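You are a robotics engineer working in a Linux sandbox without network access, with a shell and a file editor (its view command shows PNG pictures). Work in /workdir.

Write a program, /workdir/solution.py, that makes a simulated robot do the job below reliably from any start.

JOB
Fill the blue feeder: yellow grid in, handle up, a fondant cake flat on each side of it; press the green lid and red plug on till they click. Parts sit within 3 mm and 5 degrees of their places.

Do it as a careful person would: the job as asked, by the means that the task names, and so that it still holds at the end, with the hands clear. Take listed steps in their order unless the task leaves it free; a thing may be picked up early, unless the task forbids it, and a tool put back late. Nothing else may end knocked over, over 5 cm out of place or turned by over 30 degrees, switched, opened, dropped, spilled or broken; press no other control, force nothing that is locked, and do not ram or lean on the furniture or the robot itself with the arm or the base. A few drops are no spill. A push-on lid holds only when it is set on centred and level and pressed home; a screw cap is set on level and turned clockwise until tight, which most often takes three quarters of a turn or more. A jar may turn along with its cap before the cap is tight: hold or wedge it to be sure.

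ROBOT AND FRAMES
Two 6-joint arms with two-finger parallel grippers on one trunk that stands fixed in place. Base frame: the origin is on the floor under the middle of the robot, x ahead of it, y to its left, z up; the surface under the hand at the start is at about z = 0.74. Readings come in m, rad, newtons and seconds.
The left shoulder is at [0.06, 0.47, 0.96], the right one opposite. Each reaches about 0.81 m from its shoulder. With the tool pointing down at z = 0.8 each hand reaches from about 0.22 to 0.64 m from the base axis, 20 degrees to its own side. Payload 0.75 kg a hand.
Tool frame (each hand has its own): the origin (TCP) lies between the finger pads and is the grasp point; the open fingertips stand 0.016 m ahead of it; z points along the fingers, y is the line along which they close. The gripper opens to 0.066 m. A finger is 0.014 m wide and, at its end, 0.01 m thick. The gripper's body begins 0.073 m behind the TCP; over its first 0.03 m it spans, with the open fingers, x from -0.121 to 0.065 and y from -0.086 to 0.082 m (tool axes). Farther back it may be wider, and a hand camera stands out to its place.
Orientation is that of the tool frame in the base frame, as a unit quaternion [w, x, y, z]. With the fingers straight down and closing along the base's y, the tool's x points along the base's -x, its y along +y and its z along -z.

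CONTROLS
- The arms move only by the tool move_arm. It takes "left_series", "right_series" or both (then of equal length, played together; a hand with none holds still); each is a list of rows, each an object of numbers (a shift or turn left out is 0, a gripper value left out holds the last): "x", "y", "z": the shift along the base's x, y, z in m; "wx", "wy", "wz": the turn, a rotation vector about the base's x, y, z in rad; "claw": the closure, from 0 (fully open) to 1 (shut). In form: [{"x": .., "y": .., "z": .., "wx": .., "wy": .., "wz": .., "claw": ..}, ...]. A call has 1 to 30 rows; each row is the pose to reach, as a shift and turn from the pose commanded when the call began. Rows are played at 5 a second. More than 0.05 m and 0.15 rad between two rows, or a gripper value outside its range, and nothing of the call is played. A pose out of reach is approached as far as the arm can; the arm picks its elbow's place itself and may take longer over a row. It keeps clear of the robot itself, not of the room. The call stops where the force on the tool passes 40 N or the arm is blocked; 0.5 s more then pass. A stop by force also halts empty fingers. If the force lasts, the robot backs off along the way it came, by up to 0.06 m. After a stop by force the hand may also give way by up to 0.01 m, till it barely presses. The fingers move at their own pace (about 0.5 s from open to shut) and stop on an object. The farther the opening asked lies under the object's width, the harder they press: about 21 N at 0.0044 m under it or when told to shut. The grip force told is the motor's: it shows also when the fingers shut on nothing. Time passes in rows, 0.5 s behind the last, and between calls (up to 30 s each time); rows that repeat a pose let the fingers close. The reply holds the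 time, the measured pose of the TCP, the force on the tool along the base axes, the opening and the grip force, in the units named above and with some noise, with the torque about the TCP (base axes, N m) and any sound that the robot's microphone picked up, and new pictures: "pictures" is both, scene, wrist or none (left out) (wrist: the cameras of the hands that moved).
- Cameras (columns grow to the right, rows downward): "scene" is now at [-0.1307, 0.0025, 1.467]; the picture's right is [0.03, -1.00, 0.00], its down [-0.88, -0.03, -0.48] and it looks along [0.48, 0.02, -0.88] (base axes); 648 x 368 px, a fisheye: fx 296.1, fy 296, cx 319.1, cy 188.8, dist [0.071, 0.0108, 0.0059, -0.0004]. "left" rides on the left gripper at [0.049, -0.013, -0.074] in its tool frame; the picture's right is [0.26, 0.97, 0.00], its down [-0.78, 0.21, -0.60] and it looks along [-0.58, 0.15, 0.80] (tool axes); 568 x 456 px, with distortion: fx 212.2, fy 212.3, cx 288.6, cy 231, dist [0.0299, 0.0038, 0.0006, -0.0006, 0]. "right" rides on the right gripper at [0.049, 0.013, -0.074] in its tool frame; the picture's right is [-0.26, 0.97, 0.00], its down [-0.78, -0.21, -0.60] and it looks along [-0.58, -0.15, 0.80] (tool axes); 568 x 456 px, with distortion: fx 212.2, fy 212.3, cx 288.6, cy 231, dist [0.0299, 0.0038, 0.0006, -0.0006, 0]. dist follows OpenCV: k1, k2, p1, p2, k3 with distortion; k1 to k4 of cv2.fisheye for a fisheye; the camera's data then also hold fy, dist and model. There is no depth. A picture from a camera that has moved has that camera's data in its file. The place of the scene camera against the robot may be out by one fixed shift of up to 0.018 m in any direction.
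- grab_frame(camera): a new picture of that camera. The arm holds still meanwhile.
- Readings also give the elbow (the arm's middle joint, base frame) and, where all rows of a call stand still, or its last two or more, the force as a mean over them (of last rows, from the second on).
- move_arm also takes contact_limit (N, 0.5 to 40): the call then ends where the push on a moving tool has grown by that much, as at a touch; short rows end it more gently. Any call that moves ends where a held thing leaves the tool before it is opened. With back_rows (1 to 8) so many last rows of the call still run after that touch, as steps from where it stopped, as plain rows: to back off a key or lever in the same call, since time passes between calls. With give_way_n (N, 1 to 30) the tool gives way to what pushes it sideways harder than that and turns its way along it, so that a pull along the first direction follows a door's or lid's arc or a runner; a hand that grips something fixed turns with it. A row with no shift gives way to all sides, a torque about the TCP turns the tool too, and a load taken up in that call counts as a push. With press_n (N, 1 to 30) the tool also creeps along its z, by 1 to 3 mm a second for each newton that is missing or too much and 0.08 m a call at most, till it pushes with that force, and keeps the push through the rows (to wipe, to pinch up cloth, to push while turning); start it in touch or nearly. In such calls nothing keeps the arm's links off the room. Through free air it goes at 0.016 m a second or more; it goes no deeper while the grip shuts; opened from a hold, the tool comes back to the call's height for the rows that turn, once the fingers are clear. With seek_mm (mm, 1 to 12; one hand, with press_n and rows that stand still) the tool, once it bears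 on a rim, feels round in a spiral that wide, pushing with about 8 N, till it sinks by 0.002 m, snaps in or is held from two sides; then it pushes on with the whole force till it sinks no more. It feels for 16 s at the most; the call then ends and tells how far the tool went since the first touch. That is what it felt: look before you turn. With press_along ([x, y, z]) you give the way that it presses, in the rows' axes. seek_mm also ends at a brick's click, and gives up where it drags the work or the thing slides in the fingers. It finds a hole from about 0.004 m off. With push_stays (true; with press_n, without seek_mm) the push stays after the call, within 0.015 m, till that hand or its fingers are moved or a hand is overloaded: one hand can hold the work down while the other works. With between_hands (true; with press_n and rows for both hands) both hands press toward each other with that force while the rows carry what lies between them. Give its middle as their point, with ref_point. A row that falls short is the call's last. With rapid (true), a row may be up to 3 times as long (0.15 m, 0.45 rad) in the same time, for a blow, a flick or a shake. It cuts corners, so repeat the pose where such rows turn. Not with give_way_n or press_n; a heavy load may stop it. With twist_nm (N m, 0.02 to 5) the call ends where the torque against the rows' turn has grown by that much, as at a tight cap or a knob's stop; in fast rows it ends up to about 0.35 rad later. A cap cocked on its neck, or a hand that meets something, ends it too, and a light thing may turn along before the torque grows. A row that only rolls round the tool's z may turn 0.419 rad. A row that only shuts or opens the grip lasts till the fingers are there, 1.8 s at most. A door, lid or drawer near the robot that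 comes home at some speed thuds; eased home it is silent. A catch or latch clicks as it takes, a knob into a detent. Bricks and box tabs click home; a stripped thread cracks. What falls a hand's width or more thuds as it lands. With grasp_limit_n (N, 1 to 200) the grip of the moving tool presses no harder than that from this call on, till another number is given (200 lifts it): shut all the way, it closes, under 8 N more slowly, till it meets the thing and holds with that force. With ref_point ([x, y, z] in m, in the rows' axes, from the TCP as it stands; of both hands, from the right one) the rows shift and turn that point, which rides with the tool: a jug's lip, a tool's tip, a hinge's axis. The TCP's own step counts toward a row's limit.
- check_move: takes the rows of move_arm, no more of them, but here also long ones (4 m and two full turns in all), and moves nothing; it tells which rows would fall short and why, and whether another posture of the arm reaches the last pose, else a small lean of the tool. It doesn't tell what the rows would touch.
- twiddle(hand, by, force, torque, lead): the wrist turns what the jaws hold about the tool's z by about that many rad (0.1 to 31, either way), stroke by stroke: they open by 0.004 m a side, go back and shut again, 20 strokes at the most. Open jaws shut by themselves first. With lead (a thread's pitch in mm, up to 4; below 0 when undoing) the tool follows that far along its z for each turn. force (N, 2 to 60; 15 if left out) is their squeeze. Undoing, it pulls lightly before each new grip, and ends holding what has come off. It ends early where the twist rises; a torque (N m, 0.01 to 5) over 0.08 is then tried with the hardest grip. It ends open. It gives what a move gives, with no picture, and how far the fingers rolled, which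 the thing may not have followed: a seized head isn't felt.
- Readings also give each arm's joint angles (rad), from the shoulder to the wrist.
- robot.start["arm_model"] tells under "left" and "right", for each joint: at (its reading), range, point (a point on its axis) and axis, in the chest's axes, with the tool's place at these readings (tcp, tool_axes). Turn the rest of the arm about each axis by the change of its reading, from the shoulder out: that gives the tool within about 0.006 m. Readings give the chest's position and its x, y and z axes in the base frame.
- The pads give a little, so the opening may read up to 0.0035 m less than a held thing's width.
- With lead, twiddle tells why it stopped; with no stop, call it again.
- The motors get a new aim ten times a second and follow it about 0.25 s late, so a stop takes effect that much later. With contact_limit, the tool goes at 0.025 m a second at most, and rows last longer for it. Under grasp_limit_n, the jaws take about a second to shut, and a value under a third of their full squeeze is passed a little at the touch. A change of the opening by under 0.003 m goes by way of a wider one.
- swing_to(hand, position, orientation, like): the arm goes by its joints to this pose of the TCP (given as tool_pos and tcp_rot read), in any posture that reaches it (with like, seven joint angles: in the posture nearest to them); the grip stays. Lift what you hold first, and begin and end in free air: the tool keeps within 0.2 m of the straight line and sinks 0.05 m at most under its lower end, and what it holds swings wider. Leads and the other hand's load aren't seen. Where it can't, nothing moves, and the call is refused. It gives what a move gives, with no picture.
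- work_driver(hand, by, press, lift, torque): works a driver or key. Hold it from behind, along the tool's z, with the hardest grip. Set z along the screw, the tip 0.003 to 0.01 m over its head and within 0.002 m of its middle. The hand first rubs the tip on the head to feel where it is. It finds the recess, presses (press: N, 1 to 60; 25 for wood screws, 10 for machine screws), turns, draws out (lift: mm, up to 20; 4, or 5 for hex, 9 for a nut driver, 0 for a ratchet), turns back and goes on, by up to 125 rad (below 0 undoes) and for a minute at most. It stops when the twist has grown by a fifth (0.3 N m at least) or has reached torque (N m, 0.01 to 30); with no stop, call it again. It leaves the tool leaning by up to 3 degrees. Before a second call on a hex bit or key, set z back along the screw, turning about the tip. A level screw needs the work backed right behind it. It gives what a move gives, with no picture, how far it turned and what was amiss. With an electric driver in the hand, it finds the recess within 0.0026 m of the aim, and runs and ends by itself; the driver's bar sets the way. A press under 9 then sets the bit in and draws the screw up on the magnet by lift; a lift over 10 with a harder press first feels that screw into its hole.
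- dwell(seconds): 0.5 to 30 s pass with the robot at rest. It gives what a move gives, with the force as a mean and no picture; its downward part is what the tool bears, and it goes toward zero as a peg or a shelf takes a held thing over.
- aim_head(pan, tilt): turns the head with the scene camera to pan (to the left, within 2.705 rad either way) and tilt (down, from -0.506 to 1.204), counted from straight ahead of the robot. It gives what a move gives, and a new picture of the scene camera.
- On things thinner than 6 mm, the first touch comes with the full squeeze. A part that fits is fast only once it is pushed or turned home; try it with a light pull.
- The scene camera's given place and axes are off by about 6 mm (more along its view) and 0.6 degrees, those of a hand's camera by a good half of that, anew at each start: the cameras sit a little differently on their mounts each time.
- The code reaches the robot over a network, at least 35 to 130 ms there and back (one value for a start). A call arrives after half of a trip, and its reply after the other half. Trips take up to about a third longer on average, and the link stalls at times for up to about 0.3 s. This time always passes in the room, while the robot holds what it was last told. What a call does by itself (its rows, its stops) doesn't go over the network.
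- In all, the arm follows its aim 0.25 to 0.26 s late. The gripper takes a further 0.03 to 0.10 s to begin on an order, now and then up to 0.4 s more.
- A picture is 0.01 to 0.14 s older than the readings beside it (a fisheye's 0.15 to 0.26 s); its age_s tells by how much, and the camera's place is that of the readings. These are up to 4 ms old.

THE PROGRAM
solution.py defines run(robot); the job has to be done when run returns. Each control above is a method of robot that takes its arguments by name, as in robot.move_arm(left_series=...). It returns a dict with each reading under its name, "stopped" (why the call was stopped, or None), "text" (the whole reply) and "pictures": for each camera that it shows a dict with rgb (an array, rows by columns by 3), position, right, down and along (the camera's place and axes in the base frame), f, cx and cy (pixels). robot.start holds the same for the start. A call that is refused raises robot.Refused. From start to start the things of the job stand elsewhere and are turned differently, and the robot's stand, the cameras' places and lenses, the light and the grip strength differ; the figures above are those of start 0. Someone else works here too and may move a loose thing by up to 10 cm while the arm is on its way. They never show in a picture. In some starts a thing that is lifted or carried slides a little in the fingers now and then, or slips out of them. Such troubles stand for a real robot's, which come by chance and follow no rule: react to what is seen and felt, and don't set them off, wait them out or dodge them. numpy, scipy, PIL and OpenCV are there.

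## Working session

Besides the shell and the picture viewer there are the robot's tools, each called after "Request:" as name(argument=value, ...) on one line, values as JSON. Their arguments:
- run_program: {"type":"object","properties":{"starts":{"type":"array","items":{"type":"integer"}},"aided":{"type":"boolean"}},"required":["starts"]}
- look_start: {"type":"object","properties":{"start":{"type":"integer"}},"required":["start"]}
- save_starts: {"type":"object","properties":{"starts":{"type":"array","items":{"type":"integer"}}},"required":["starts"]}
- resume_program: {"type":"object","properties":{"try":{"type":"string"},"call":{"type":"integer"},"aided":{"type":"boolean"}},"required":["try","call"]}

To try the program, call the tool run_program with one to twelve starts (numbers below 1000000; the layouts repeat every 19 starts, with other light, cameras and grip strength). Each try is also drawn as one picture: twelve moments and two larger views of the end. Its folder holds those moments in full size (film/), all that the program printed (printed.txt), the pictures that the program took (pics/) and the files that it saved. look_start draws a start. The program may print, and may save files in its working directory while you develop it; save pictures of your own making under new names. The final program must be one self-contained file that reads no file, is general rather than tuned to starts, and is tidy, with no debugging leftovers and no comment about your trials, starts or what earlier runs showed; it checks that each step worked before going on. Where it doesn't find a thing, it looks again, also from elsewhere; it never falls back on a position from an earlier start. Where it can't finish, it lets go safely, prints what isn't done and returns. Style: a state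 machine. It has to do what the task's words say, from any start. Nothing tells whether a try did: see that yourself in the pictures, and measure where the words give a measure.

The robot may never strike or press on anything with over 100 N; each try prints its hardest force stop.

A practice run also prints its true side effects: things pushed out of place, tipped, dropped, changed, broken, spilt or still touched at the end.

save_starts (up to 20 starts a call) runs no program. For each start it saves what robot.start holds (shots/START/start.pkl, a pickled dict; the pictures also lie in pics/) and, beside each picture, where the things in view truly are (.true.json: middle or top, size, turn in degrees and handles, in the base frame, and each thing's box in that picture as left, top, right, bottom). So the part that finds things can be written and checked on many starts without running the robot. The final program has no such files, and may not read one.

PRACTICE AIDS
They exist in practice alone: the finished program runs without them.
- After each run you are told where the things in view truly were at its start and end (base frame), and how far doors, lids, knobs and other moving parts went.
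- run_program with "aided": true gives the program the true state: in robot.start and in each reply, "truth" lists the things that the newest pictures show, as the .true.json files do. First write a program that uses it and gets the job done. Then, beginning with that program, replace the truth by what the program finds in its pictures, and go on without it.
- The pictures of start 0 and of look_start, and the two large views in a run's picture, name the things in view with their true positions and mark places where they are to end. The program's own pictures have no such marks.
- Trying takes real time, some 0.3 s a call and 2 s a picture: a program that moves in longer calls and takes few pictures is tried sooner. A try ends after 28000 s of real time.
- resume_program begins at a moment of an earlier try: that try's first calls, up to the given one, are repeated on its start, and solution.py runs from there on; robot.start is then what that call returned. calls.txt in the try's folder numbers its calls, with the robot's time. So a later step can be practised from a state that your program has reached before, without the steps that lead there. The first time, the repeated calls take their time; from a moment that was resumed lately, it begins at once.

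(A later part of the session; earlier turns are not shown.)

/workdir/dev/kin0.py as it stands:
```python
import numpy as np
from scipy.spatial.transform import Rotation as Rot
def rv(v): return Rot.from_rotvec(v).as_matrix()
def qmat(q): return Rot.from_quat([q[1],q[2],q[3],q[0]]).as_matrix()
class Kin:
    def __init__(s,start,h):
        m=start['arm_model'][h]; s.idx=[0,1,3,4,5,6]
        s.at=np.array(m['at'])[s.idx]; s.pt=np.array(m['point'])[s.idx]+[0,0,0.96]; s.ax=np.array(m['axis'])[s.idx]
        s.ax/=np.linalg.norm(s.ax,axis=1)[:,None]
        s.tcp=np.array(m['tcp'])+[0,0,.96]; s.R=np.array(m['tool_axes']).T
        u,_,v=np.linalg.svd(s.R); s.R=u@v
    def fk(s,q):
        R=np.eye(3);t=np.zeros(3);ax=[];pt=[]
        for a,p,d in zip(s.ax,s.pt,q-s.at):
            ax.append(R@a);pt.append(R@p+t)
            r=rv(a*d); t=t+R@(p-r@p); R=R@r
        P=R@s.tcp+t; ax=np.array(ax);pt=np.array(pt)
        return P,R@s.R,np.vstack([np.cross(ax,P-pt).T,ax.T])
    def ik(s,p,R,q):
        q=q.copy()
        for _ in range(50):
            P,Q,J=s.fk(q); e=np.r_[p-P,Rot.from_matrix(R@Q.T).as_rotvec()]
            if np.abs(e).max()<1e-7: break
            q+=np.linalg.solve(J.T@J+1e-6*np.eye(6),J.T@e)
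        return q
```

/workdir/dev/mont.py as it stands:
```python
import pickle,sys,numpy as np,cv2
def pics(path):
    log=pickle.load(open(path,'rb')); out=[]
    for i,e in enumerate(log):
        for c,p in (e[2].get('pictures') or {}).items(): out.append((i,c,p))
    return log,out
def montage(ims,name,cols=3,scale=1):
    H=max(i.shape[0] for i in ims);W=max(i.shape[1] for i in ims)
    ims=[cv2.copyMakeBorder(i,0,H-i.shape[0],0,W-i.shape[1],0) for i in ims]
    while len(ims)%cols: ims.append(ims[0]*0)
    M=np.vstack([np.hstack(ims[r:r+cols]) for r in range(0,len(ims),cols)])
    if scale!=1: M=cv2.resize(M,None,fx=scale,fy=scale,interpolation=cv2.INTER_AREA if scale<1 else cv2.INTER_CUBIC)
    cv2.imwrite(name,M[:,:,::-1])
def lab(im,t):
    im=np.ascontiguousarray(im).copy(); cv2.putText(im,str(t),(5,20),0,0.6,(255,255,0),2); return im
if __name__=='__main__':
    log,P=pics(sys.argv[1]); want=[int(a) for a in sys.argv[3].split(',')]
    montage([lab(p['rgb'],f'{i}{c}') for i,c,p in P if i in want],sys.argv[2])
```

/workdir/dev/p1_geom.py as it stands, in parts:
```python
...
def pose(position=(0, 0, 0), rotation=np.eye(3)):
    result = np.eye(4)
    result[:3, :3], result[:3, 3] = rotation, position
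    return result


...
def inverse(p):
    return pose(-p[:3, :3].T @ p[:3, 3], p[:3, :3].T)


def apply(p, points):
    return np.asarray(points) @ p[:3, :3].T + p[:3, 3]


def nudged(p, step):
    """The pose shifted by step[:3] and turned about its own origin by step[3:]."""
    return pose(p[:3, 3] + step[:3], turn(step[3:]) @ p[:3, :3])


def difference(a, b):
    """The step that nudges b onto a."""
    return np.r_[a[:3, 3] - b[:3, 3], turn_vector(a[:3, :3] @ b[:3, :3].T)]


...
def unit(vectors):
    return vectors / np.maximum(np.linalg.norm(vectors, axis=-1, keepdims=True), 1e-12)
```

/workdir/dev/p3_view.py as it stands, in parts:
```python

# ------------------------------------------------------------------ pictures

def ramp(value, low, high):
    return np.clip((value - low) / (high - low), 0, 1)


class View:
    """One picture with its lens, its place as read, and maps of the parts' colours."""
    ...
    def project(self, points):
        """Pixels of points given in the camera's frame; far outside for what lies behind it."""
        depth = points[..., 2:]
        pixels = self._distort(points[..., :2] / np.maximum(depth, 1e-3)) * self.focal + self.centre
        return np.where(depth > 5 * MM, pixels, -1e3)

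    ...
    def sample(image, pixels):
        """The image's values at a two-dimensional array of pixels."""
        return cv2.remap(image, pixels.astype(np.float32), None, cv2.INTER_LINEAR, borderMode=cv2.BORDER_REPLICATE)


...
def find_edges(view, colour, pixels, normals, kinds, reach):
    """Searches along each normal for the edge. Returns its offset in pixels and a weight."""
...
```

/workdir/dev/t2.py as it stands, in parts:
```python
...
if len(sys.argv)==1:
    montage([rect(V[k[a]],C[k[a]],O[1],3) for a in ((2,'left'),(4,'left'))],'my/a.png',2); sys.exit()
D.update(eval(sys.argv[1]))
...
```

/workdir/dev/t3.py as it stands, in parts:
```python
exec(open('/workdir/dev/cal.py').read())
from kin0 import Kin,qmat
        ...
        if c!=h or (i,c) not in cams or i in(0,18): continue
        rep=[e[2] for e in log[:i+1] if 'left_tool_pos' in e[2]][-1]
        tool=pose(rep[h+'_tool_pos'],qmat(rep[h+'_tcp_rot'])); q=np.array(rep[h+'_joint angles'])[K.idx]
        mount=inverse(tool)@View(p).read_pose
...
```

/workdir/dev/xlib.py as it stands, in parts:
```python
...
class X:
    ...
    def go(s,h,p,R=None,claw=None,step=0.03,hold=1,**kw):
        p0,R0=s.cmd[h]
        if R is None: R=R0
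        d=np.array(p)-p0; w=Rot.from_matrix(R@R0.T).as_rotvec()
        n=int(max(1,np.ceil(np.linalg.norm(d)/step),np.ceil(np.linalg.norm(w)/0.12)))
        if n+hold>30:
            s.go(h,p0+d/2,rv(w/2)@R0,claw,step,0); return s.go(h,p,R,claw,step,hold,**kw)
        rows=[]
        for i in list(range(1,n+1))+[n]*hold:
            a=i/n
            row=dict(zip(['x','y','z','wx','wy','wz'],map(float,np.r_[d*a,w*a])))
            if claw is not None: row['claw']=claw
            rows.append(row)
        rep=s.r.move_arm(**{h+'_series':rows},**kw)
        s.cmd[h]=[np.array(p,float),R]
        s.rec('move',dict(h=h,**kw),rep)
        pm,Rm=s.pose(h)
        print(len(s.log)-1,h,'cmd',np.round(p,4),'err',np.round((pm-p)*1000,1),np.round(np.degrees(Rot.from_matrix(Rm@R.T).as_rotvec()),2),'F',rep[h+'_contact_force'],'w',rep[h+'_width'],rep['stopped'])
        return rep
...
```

```bash
cd /workdir; python3 -c "import matplotlib; print(matplotlib.__version__)"; cat > dev/t4.py <<'EOF'
from kin0 import *; import pickle,cv2
np.set_printoptions(precision=1,suppress=True,linewidth=200)
def plot(series,W=1800,H=170):
    im=np.full((H,W,3),255,np.uint8); a=np.concatenate(series); lo,hi=a.min()-1,a.max()+1
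    for s,c in zip(series,[(255,0,0),(0,0,255),(0,150,0)]):
        pts=np.c_[np.linspace(40,W-5,len(s)),(hi-s)/(hi-lo)*(H-1)].astype(np.int32)
        cv2.polylines(im,[pts],False,c,1,cv2.LINE_AA)
        for p in pts: cv2.circle(im,tuple(p),2,c,-1)
    cv2.putText(im,'%.0f'%hi,(0,14),0,.45,0); cv2.putText(im,'%.0f'%lo,(0,H-4),0,.45,0); im[-1]=0
    return im
log=pickle.load(open('runs/004_start0/log.pkl','rb'))
h='left'; K=Kin(log[0][2],h); Q=[];QC=[];T=[]
for i,(n,kw,r,cmd) in enumerate(log):
    if n!='move' or kw['h']!=h or i<16 or i>106: continue
    q=np.array(r[h+'_joint angles'])[K.idx]
    P,R,J=K.fk(q); Q.append(q);QC.append(K.ik(*cmd[h],q)); T.append(J.T@np.r_[r[h+'_contact_force'],r[h+'_moment']])
Q=np.array(Q);QC=np.array(QC);T=np.array(T)
cv2.imwrite('my/a.png',np.vstack([plot([(QC[:,j]-QC[0,j])*1e3,(Q[:,j]-QC[0,j])*1e3,T[:,j]*5],H=230) for j in range(6)]))
for st in (0,11):
  log=pickle.load(open(f'runs/004_start{st}/log.pkl','rb'))
  for h,a,b in (('left',16,106),('left',108,198),('right',202,242)):
    K=Kin(log[0][2],h); E=[]
    for n,kw,r,cmd in log[a:b]:
        q=np.array(r[h+'_joint angles'])[K.idx]; E.append(q-K.ik(*cmd[h],q))
    lo,hi=np.percentile(E,[3,97],axis=0)*1e3
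    print(st,h,'mid',(lo+hi)/2,'half',(hi-lo)/2,'q',np.round(q,2))
EOF
python3 dev/t4.py
```

```text
0 left mid [ -6.3  17.8   3.1  16.1   9.6 -14.1] half [ 4.  18.7 12.1  6.9  7.2  6.5] q [ 0.7  0.7  1.3  0.5  0.9 -1.2]
0 left mid [ -7.4   9.4   7.9  16.   -0.9 -14.1] half [ 3.9 17.7 12.3  5.5  8.3  6.1] q [ 0.9  0.5  1.5  0.1  1.  -0.7]
0 right mid [ -7.6   3.8  10.2  36.2   7.4 -33.9] half [ 4.2 20.3 13.4  7.3  9.7 10. ] q [ 0.9  0.8  1.1  0.   0.7 -0.1]
11 left mid [ -6.   18.2  -2.2  15.7  17.4 -11. ] half [ 4.2 18.8 14.7  6.8  8.4  8.1] q [ 0.6  0.7  1.3  0.5  0.9 -1.2]
11 left mid [ -8.6  10.5   5.6  17.7   4.9 -13.2] half [ 3.9 16.5 11.6  4.1  7.7  6.5] q [ 0.9  0.5  1.5  0.1  1.  -0.7]
11 right mid [ -6.4   0.5  20.1  29.2   1.9 -27.8] half [ 4.9 22.2 19.   8.8 11.9 11.6] q [ 0.9  0.8  1.1  0.   0.8 -0. ]Traceback (most recent call last):
  File "<string>", line 1, in <module>
    import matplotlib; print(matplotlib.__version__)
    ^^^^^^^^^^^^^^^^^
ModuleNotFoundError: No module named 'matplotlib'
```

View /workdir/my/a.png

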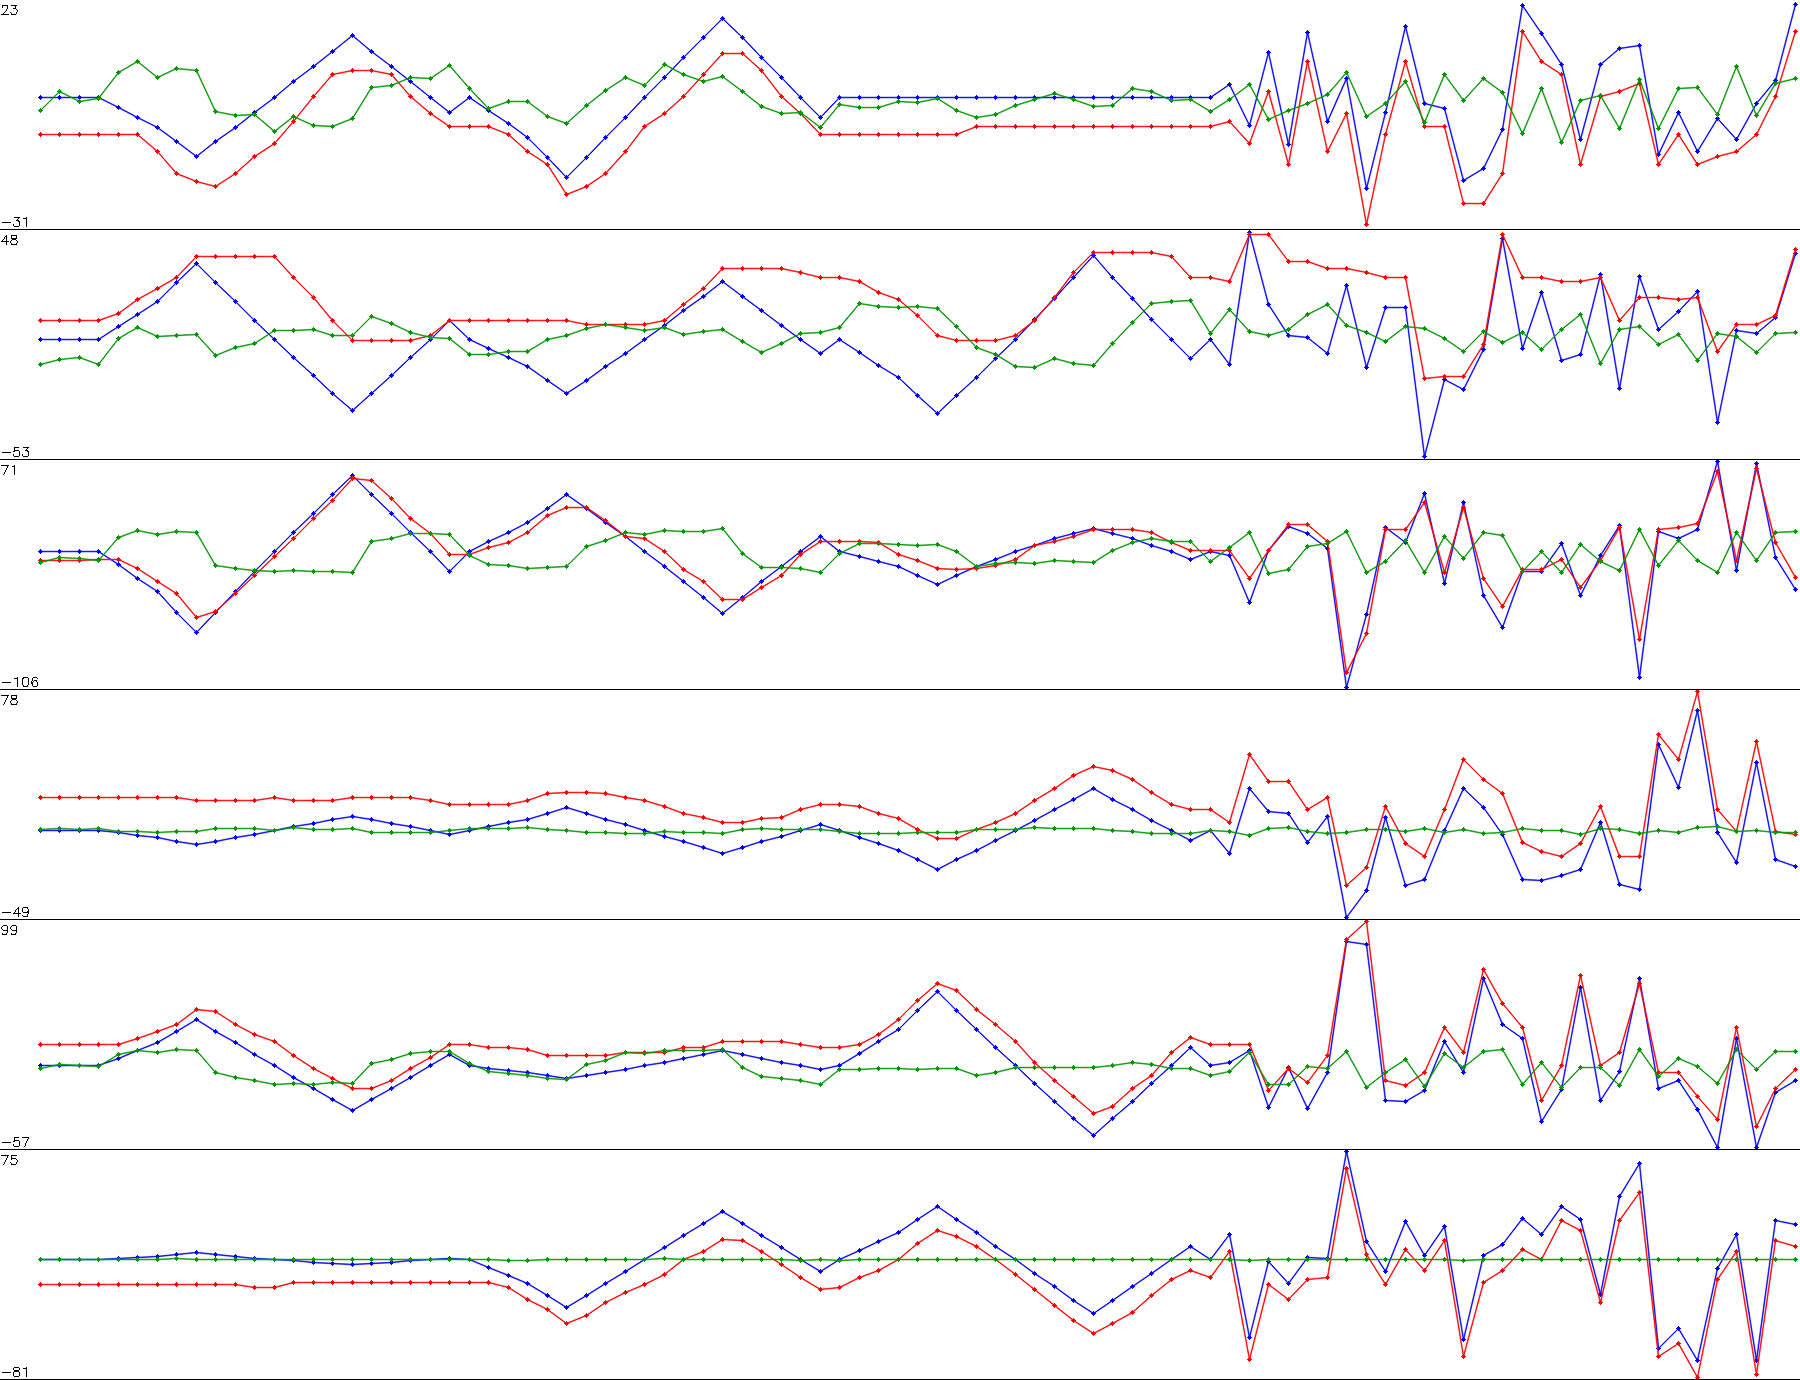

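```bash
cd /workdir; python3 -c "
import sys; sys.path.insert(0,'dev')
from mont import *
log,P=pics('runs/004_start11/log.pkl')
ims=[]
for i,c,p in P:
    if i in (3,5,7,9,11,13):
        print(i,c,log[i][2][c+'_width'])
        im=(255*(p['rgb'][130:330,140:440]/255)**.5).astype(np.uint8)
        ims.append(lab(cv2.resize(im,None,fx=3,fy=3,interpolation=cv2.INTER_CUBIC),(i,c)))
montage([ims[k] for k in (0,3,1,4,2,5)],'my/a.png',2)
"
```

```text
3 left 0.0661
5 left 0.0329
7 left 0.0001
9 right 0.0658
11 right 0.033
13 right 0.0
```

View /workdir/my/a.png

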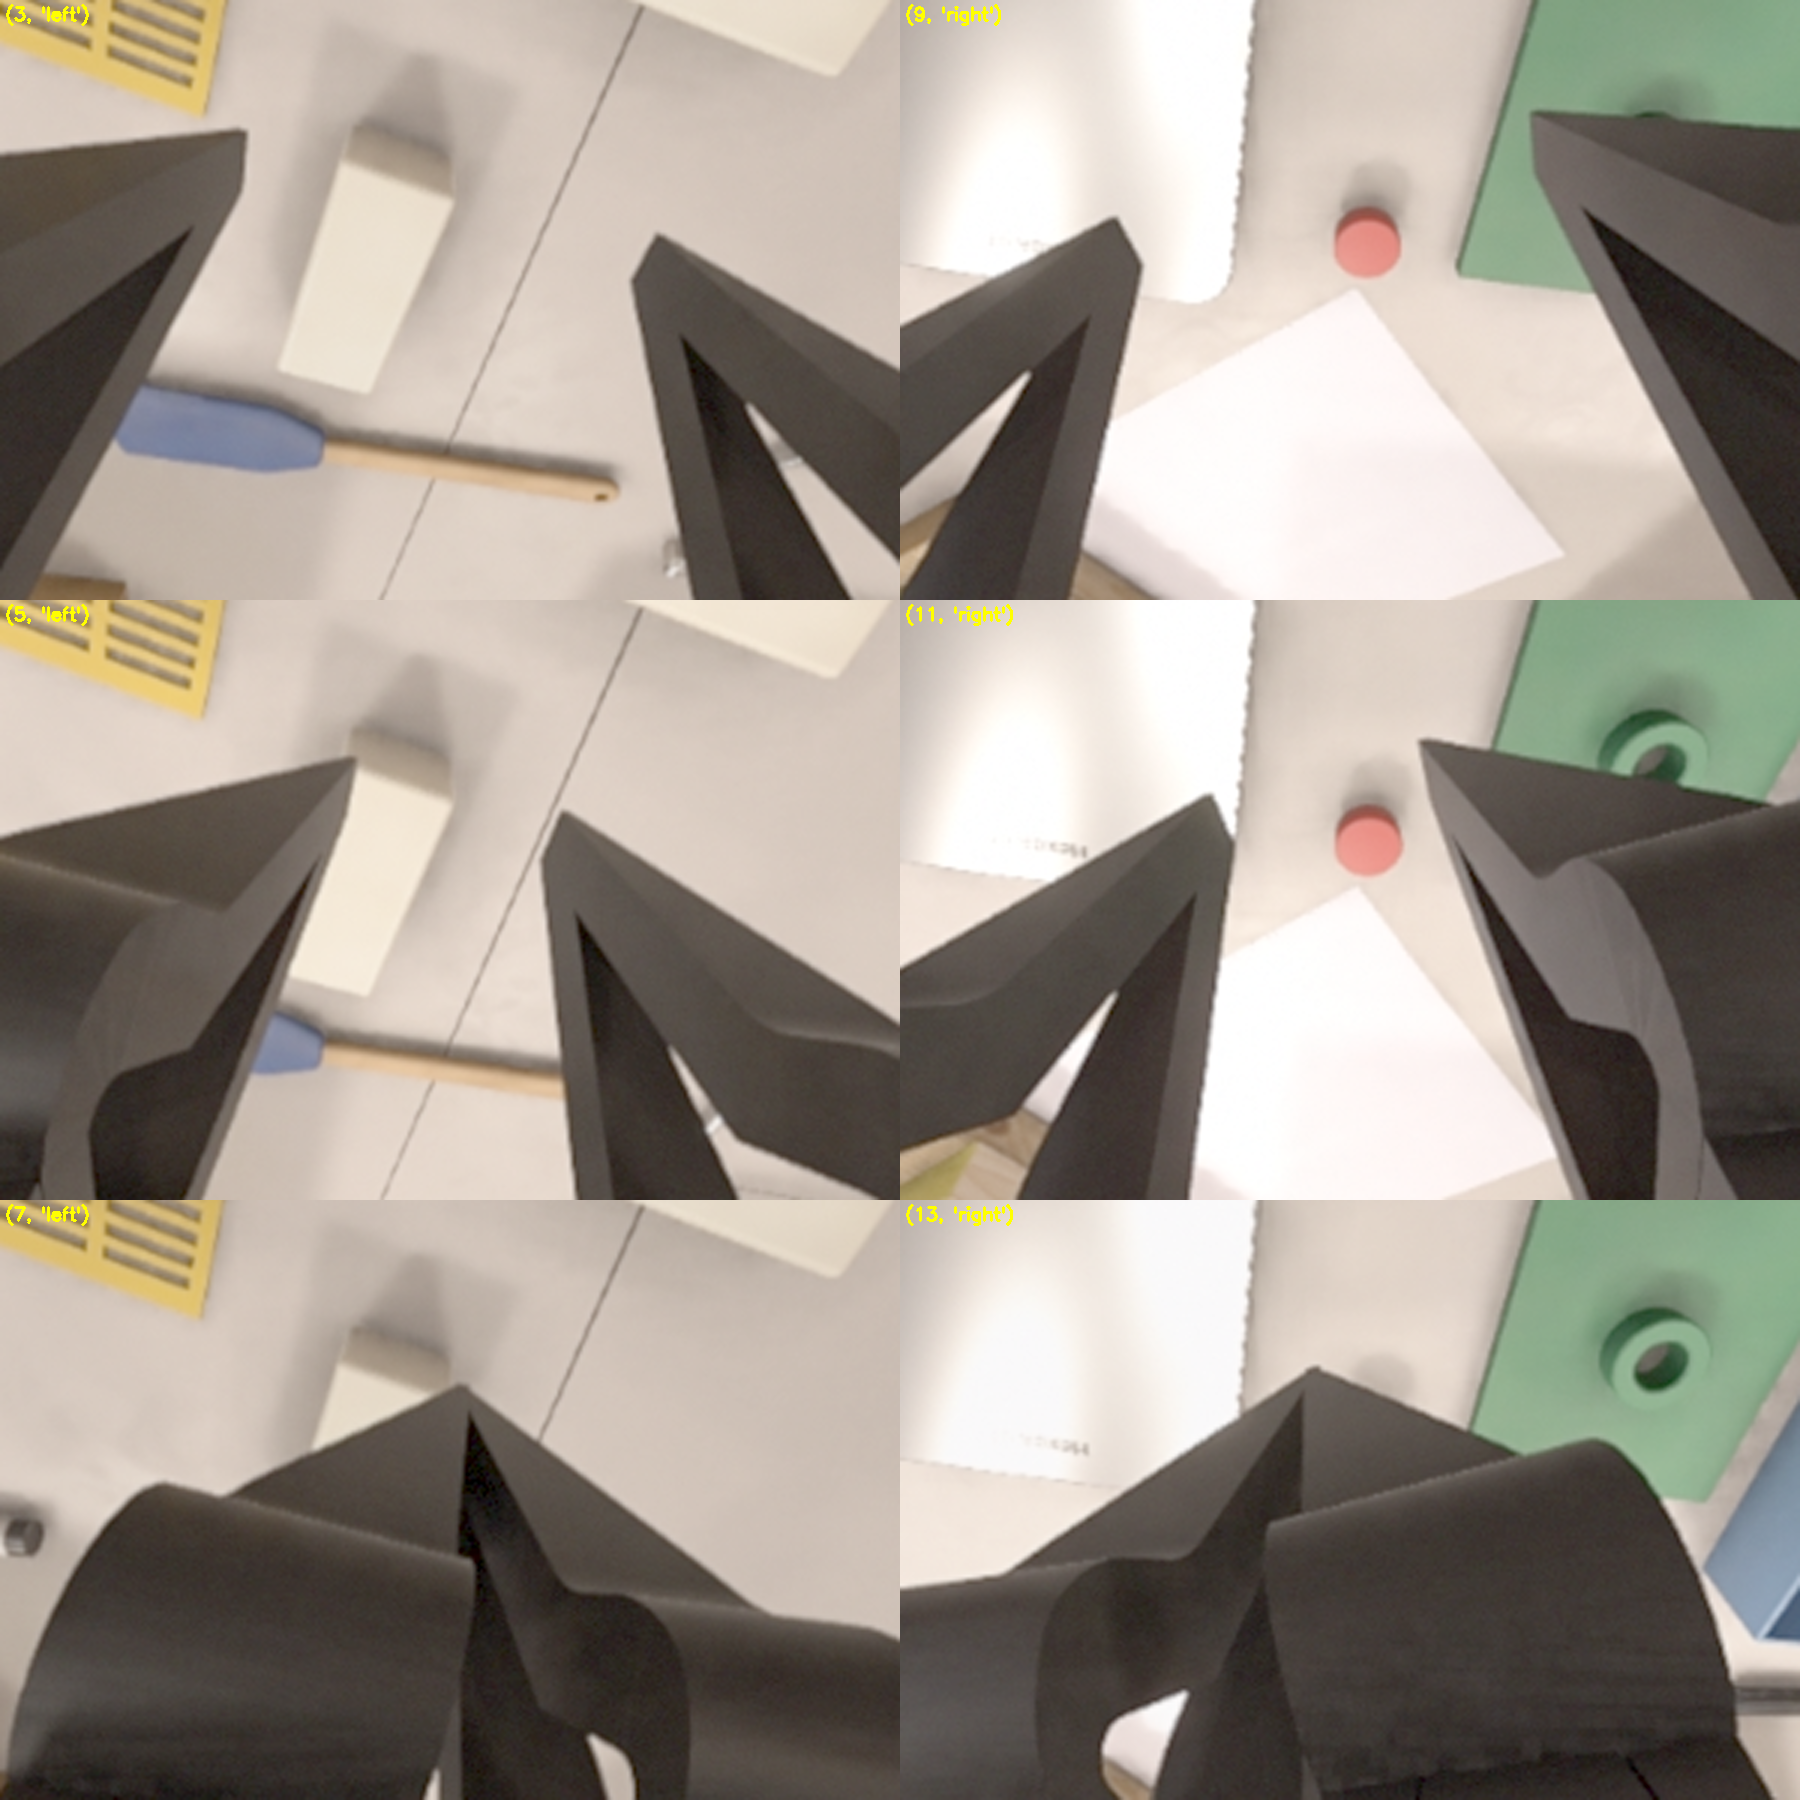

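```bash
cd /workdir; cat > dev/t5.py <<'EOF'
exec(open('/workdir/dev/cal.py').read())
from scipy.optimize import least_squares
from kin0 import qmat
def nominal(h):
    s=1 if h=='left' else -1
    u,_,v=np.linalg.svd(np.c_[[0.26*s,0.97,0],[-0.78,0.21*s,-0.6],[-0.58,0.15*s,0.8]])
    return pose([0.049,-0.013*s,-0.074],u@v)
data=[];given={'left':[],'right':[]}
for i in range(19):
    s=pickle.load(open(f'shots/{i}/start.pkl','rb'))
    for h in('left','right'):
        v=View(s['pictures'][h]); data.append(((i,h),v,s[h+'_width']))
        given[h].append(difference(inverse(pose(s[h+'_tool_pos'],qmat(s[h+'_tcp_rot'])))@v.read_pose,nominal(h)))
for h in given: print(h,'given-nominal mean',np.mean(given[h],0)*1e3,'sd',np.std(given[h],0)*1e3)
for st in (0,11):
    log,P=pics(f'runs/004_start{st}/log.pkl')
    for i,c,p in P:
        if i>0: data.append(((st,c),View(p),log[i][2][c+'_width']))
for k,v,w in data:
    grey=1-np.max([v.maps[c] for c in('blue','green','yellow','red')],0); v.maps['finger']=grey*ramp(-v.light,-np.log(110),-np.log(80))
keys=sorted({d[0] for d in data})
def model(f,w):
    wx,sx,g0,t0,sg,st,zt=f; P=[];T=[];O=[]
    for s in(-1,1):
        y0=w*500+g0
        for a,d,ts,o in (((wx,y0+t0,zt),(sx,st,-1),np.linspace(3,24,12),(1,1,0)),((0,y0,zt),(1,0,0),np.linspace(-2.2,2.2,5),(0,-1,1)),((-wx,y0,zt),(-sx,sg,-1),np.linspace(3,36,12),(-1,-1,0))):
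            m=np.array([1,s,1])
            for t in ts: P.append((np.array(a)+t*np.array(d))*m*MM);T.append(np.array(d)*m);O.append(np.array(o)*m)
    return np.array(P),np.array(T),np.array(O)
f=np.array([4,.2,0,1,.04,.4,16.]); M={k:np.zeros(6) for k in keys}
def mount(k,x): return nudged(nominal(k[1]),x*np.r_[[MM]*3,[DEG]*3])
for it,reach in enumerate((24,24,16,8,4,3,2,2)):
    n=7+6*len(keys); H=np.zeros((n,n)); g=np.zeros(n); R=[]
    for k,v,w in data:
        P,T,O=model(f,w); Ti=inverse(mount(k,M[k])); px=v.project(apply(Ti,P))
        N=unit(v.project(apply(Ti,P+T*1e-4))-px)[:,::-1]*[1,-1]; N*=np.sign((N*(v.project(apply(Ti,P+O*1e-4))-px)).sum(1))[:,None]
        off,W,_=find_edges(v,'finger',px,N,np.zeros(len(px),int),reach); U=px+N*off[:,None]
        if w<0.02: W[np.tile(np.arange(29)>=12,2)|np.tile(np.arange(29)>6,2)]=0
        res=lambda f,x:((v.project(apply(inverse(mount(k,x)),model(f,w)[0]))-U)*N).sum(1)
        r=res(f,M[k]); J=np.zeros((len(r),n)); j=7+6*keys.index(k)
        if it>1:
            for e in range(7): J[:,e]=(res(f+np.eye(7)[e]*1e-3,M[k])-r)/1e-3
        for e in range(6): J[:,j+e]=(res(f,M[k]+np.eye(6)[e]*1e-3)-r)/1e-3
        W=W/(1+(r/(reach/4))**2)*3; H+=J.T@(J*W[:,None]); g+=J.T@(W*r); R+=list(r[W>0.1])
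    pw=np.r_[[1e-3]*7,np.tile([1/3.5**2]*3+[1/.4**2]*3,len(keys))]; x=np.r_[f*0,np.concatenate([M[k] for k in keys])]
    s=-np.linalg.solve(H+np.diag(pw),g+pw*x); f=f+s[:7]
    for i,k in enumerate(keys): M[k]=M[k]+s[7+6*i:13+6*i]
    print(len(R),np.median(np.abs(R)),np.round(f,3).tolist())
for h in given:
    A=np.array([M[k] for k in keys if k[1]==h]); print(h,'mean',A.mean(0),'sd',A.std(0),'start0',M[0,h],'given0',given[h][0]*1e3)
    print(' corr with given',[round(np.corrcoef(A[:,e],np.array(given[h])[:,e])[0,1],2) for e in range(6)])
    print(' inner brightness',[int(np.percentile(v.sample(v.smooth[...,1],v.project(apply(inverse(mount(k,M[k])),model(f,w)[0]-model(f,w)[2]*0.0015))[None]),95)) for k,v,w in data[:38] if k[1]==h])
EOF
time python3 dev/t5.py
```

```text
left given-nominal mean [-0.51  0.13  0.98 -2.39  2.    1.4 ] sd [0.26 0.3  0.21 1.19 0.94 0.91]
right given-nominal mean [-0.47 -0.28  0.73  1.77  2.08 -1.37] sd [0.69 0.69 0.27 0.91 1.17 1.13]
2904 7.067023430019607 [4.0, 0.2, 0.0, 1.0, 0.04, 0.4, 16.0]
2955 1.260514095425622 [4.0, 0.2, 0.0, 1.0, 0.04, 0.4, 16.0]
2955 1.0157739631831704 [4.808, 0.267, 0.176, 1.594, 0.056, 0.278, 14.8]
2933 0.20463168621064004 [5.045, 0.259, 0.32, 1.194, 0.055, 0.29, 15.13]
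2919 0.1270993351936289 [5.037, 0.261, 0.333, 1.337, 0.055, 0.276, 15.124]
2912 0.11198908463119903 [5.012, 0.263, 0.333, 1.491, 0.056, 0.266, 15.129]
2909 0.11093698441979867 [4.991, 0.265, 0.343, 1.655, 0.056, 0.255, 15.172]
2905 0.11010657250880226 [4.981, 0.266, 0.347, 1.712, 0.057, 0.253, 15.185]
left mean [-3.41  1.58  0.45  0.26 -0.24  0.04] sd [3.03 1.84 3.94 0.24 0.21 0.16] start0 [-5.11  3.52  6.63  0.44  0.18  0.14] given0 [-0.45  0.6   1.13  0.01  2.11  0.13]
 corr with given [np.float64(-0.47), np.float64(0.2), np.float64(0.16), np.float64(-0.02), np.float64(0.12), np.float64(-0.07)]
 inner brightness [27, 35, 41, 31, 33, 19, 32, 40, 35, 39, 29, 43, 31, 35, 24, 36, 32, 42, 35]
right mean [-4.2  -0.22 -0.45 -0.45 -0.33  0.03] sd [2.23 1.88 2.83 0.21 0.18 0.16] start0 [-5.14 -4.75  4.51 -0.19 -0.13  0.02] given0 [-1.42 -0.38  0.96  1.86  1.78 -3.44]
 corr with given [np.float64(0.18), np.float64(-0.2), np.float64(0.02), np.float64(0.09), np.float64(0.29), np.float64(0.07)]
 inner brightness [36, 43, 33, 42, 38, 40, 39, 44, 36, 38, 47, 52, 40, 45, 41, 42, 38, 43, 43]
real	0m21.578s
user	0m30.878s
sys	0m3.239s
```

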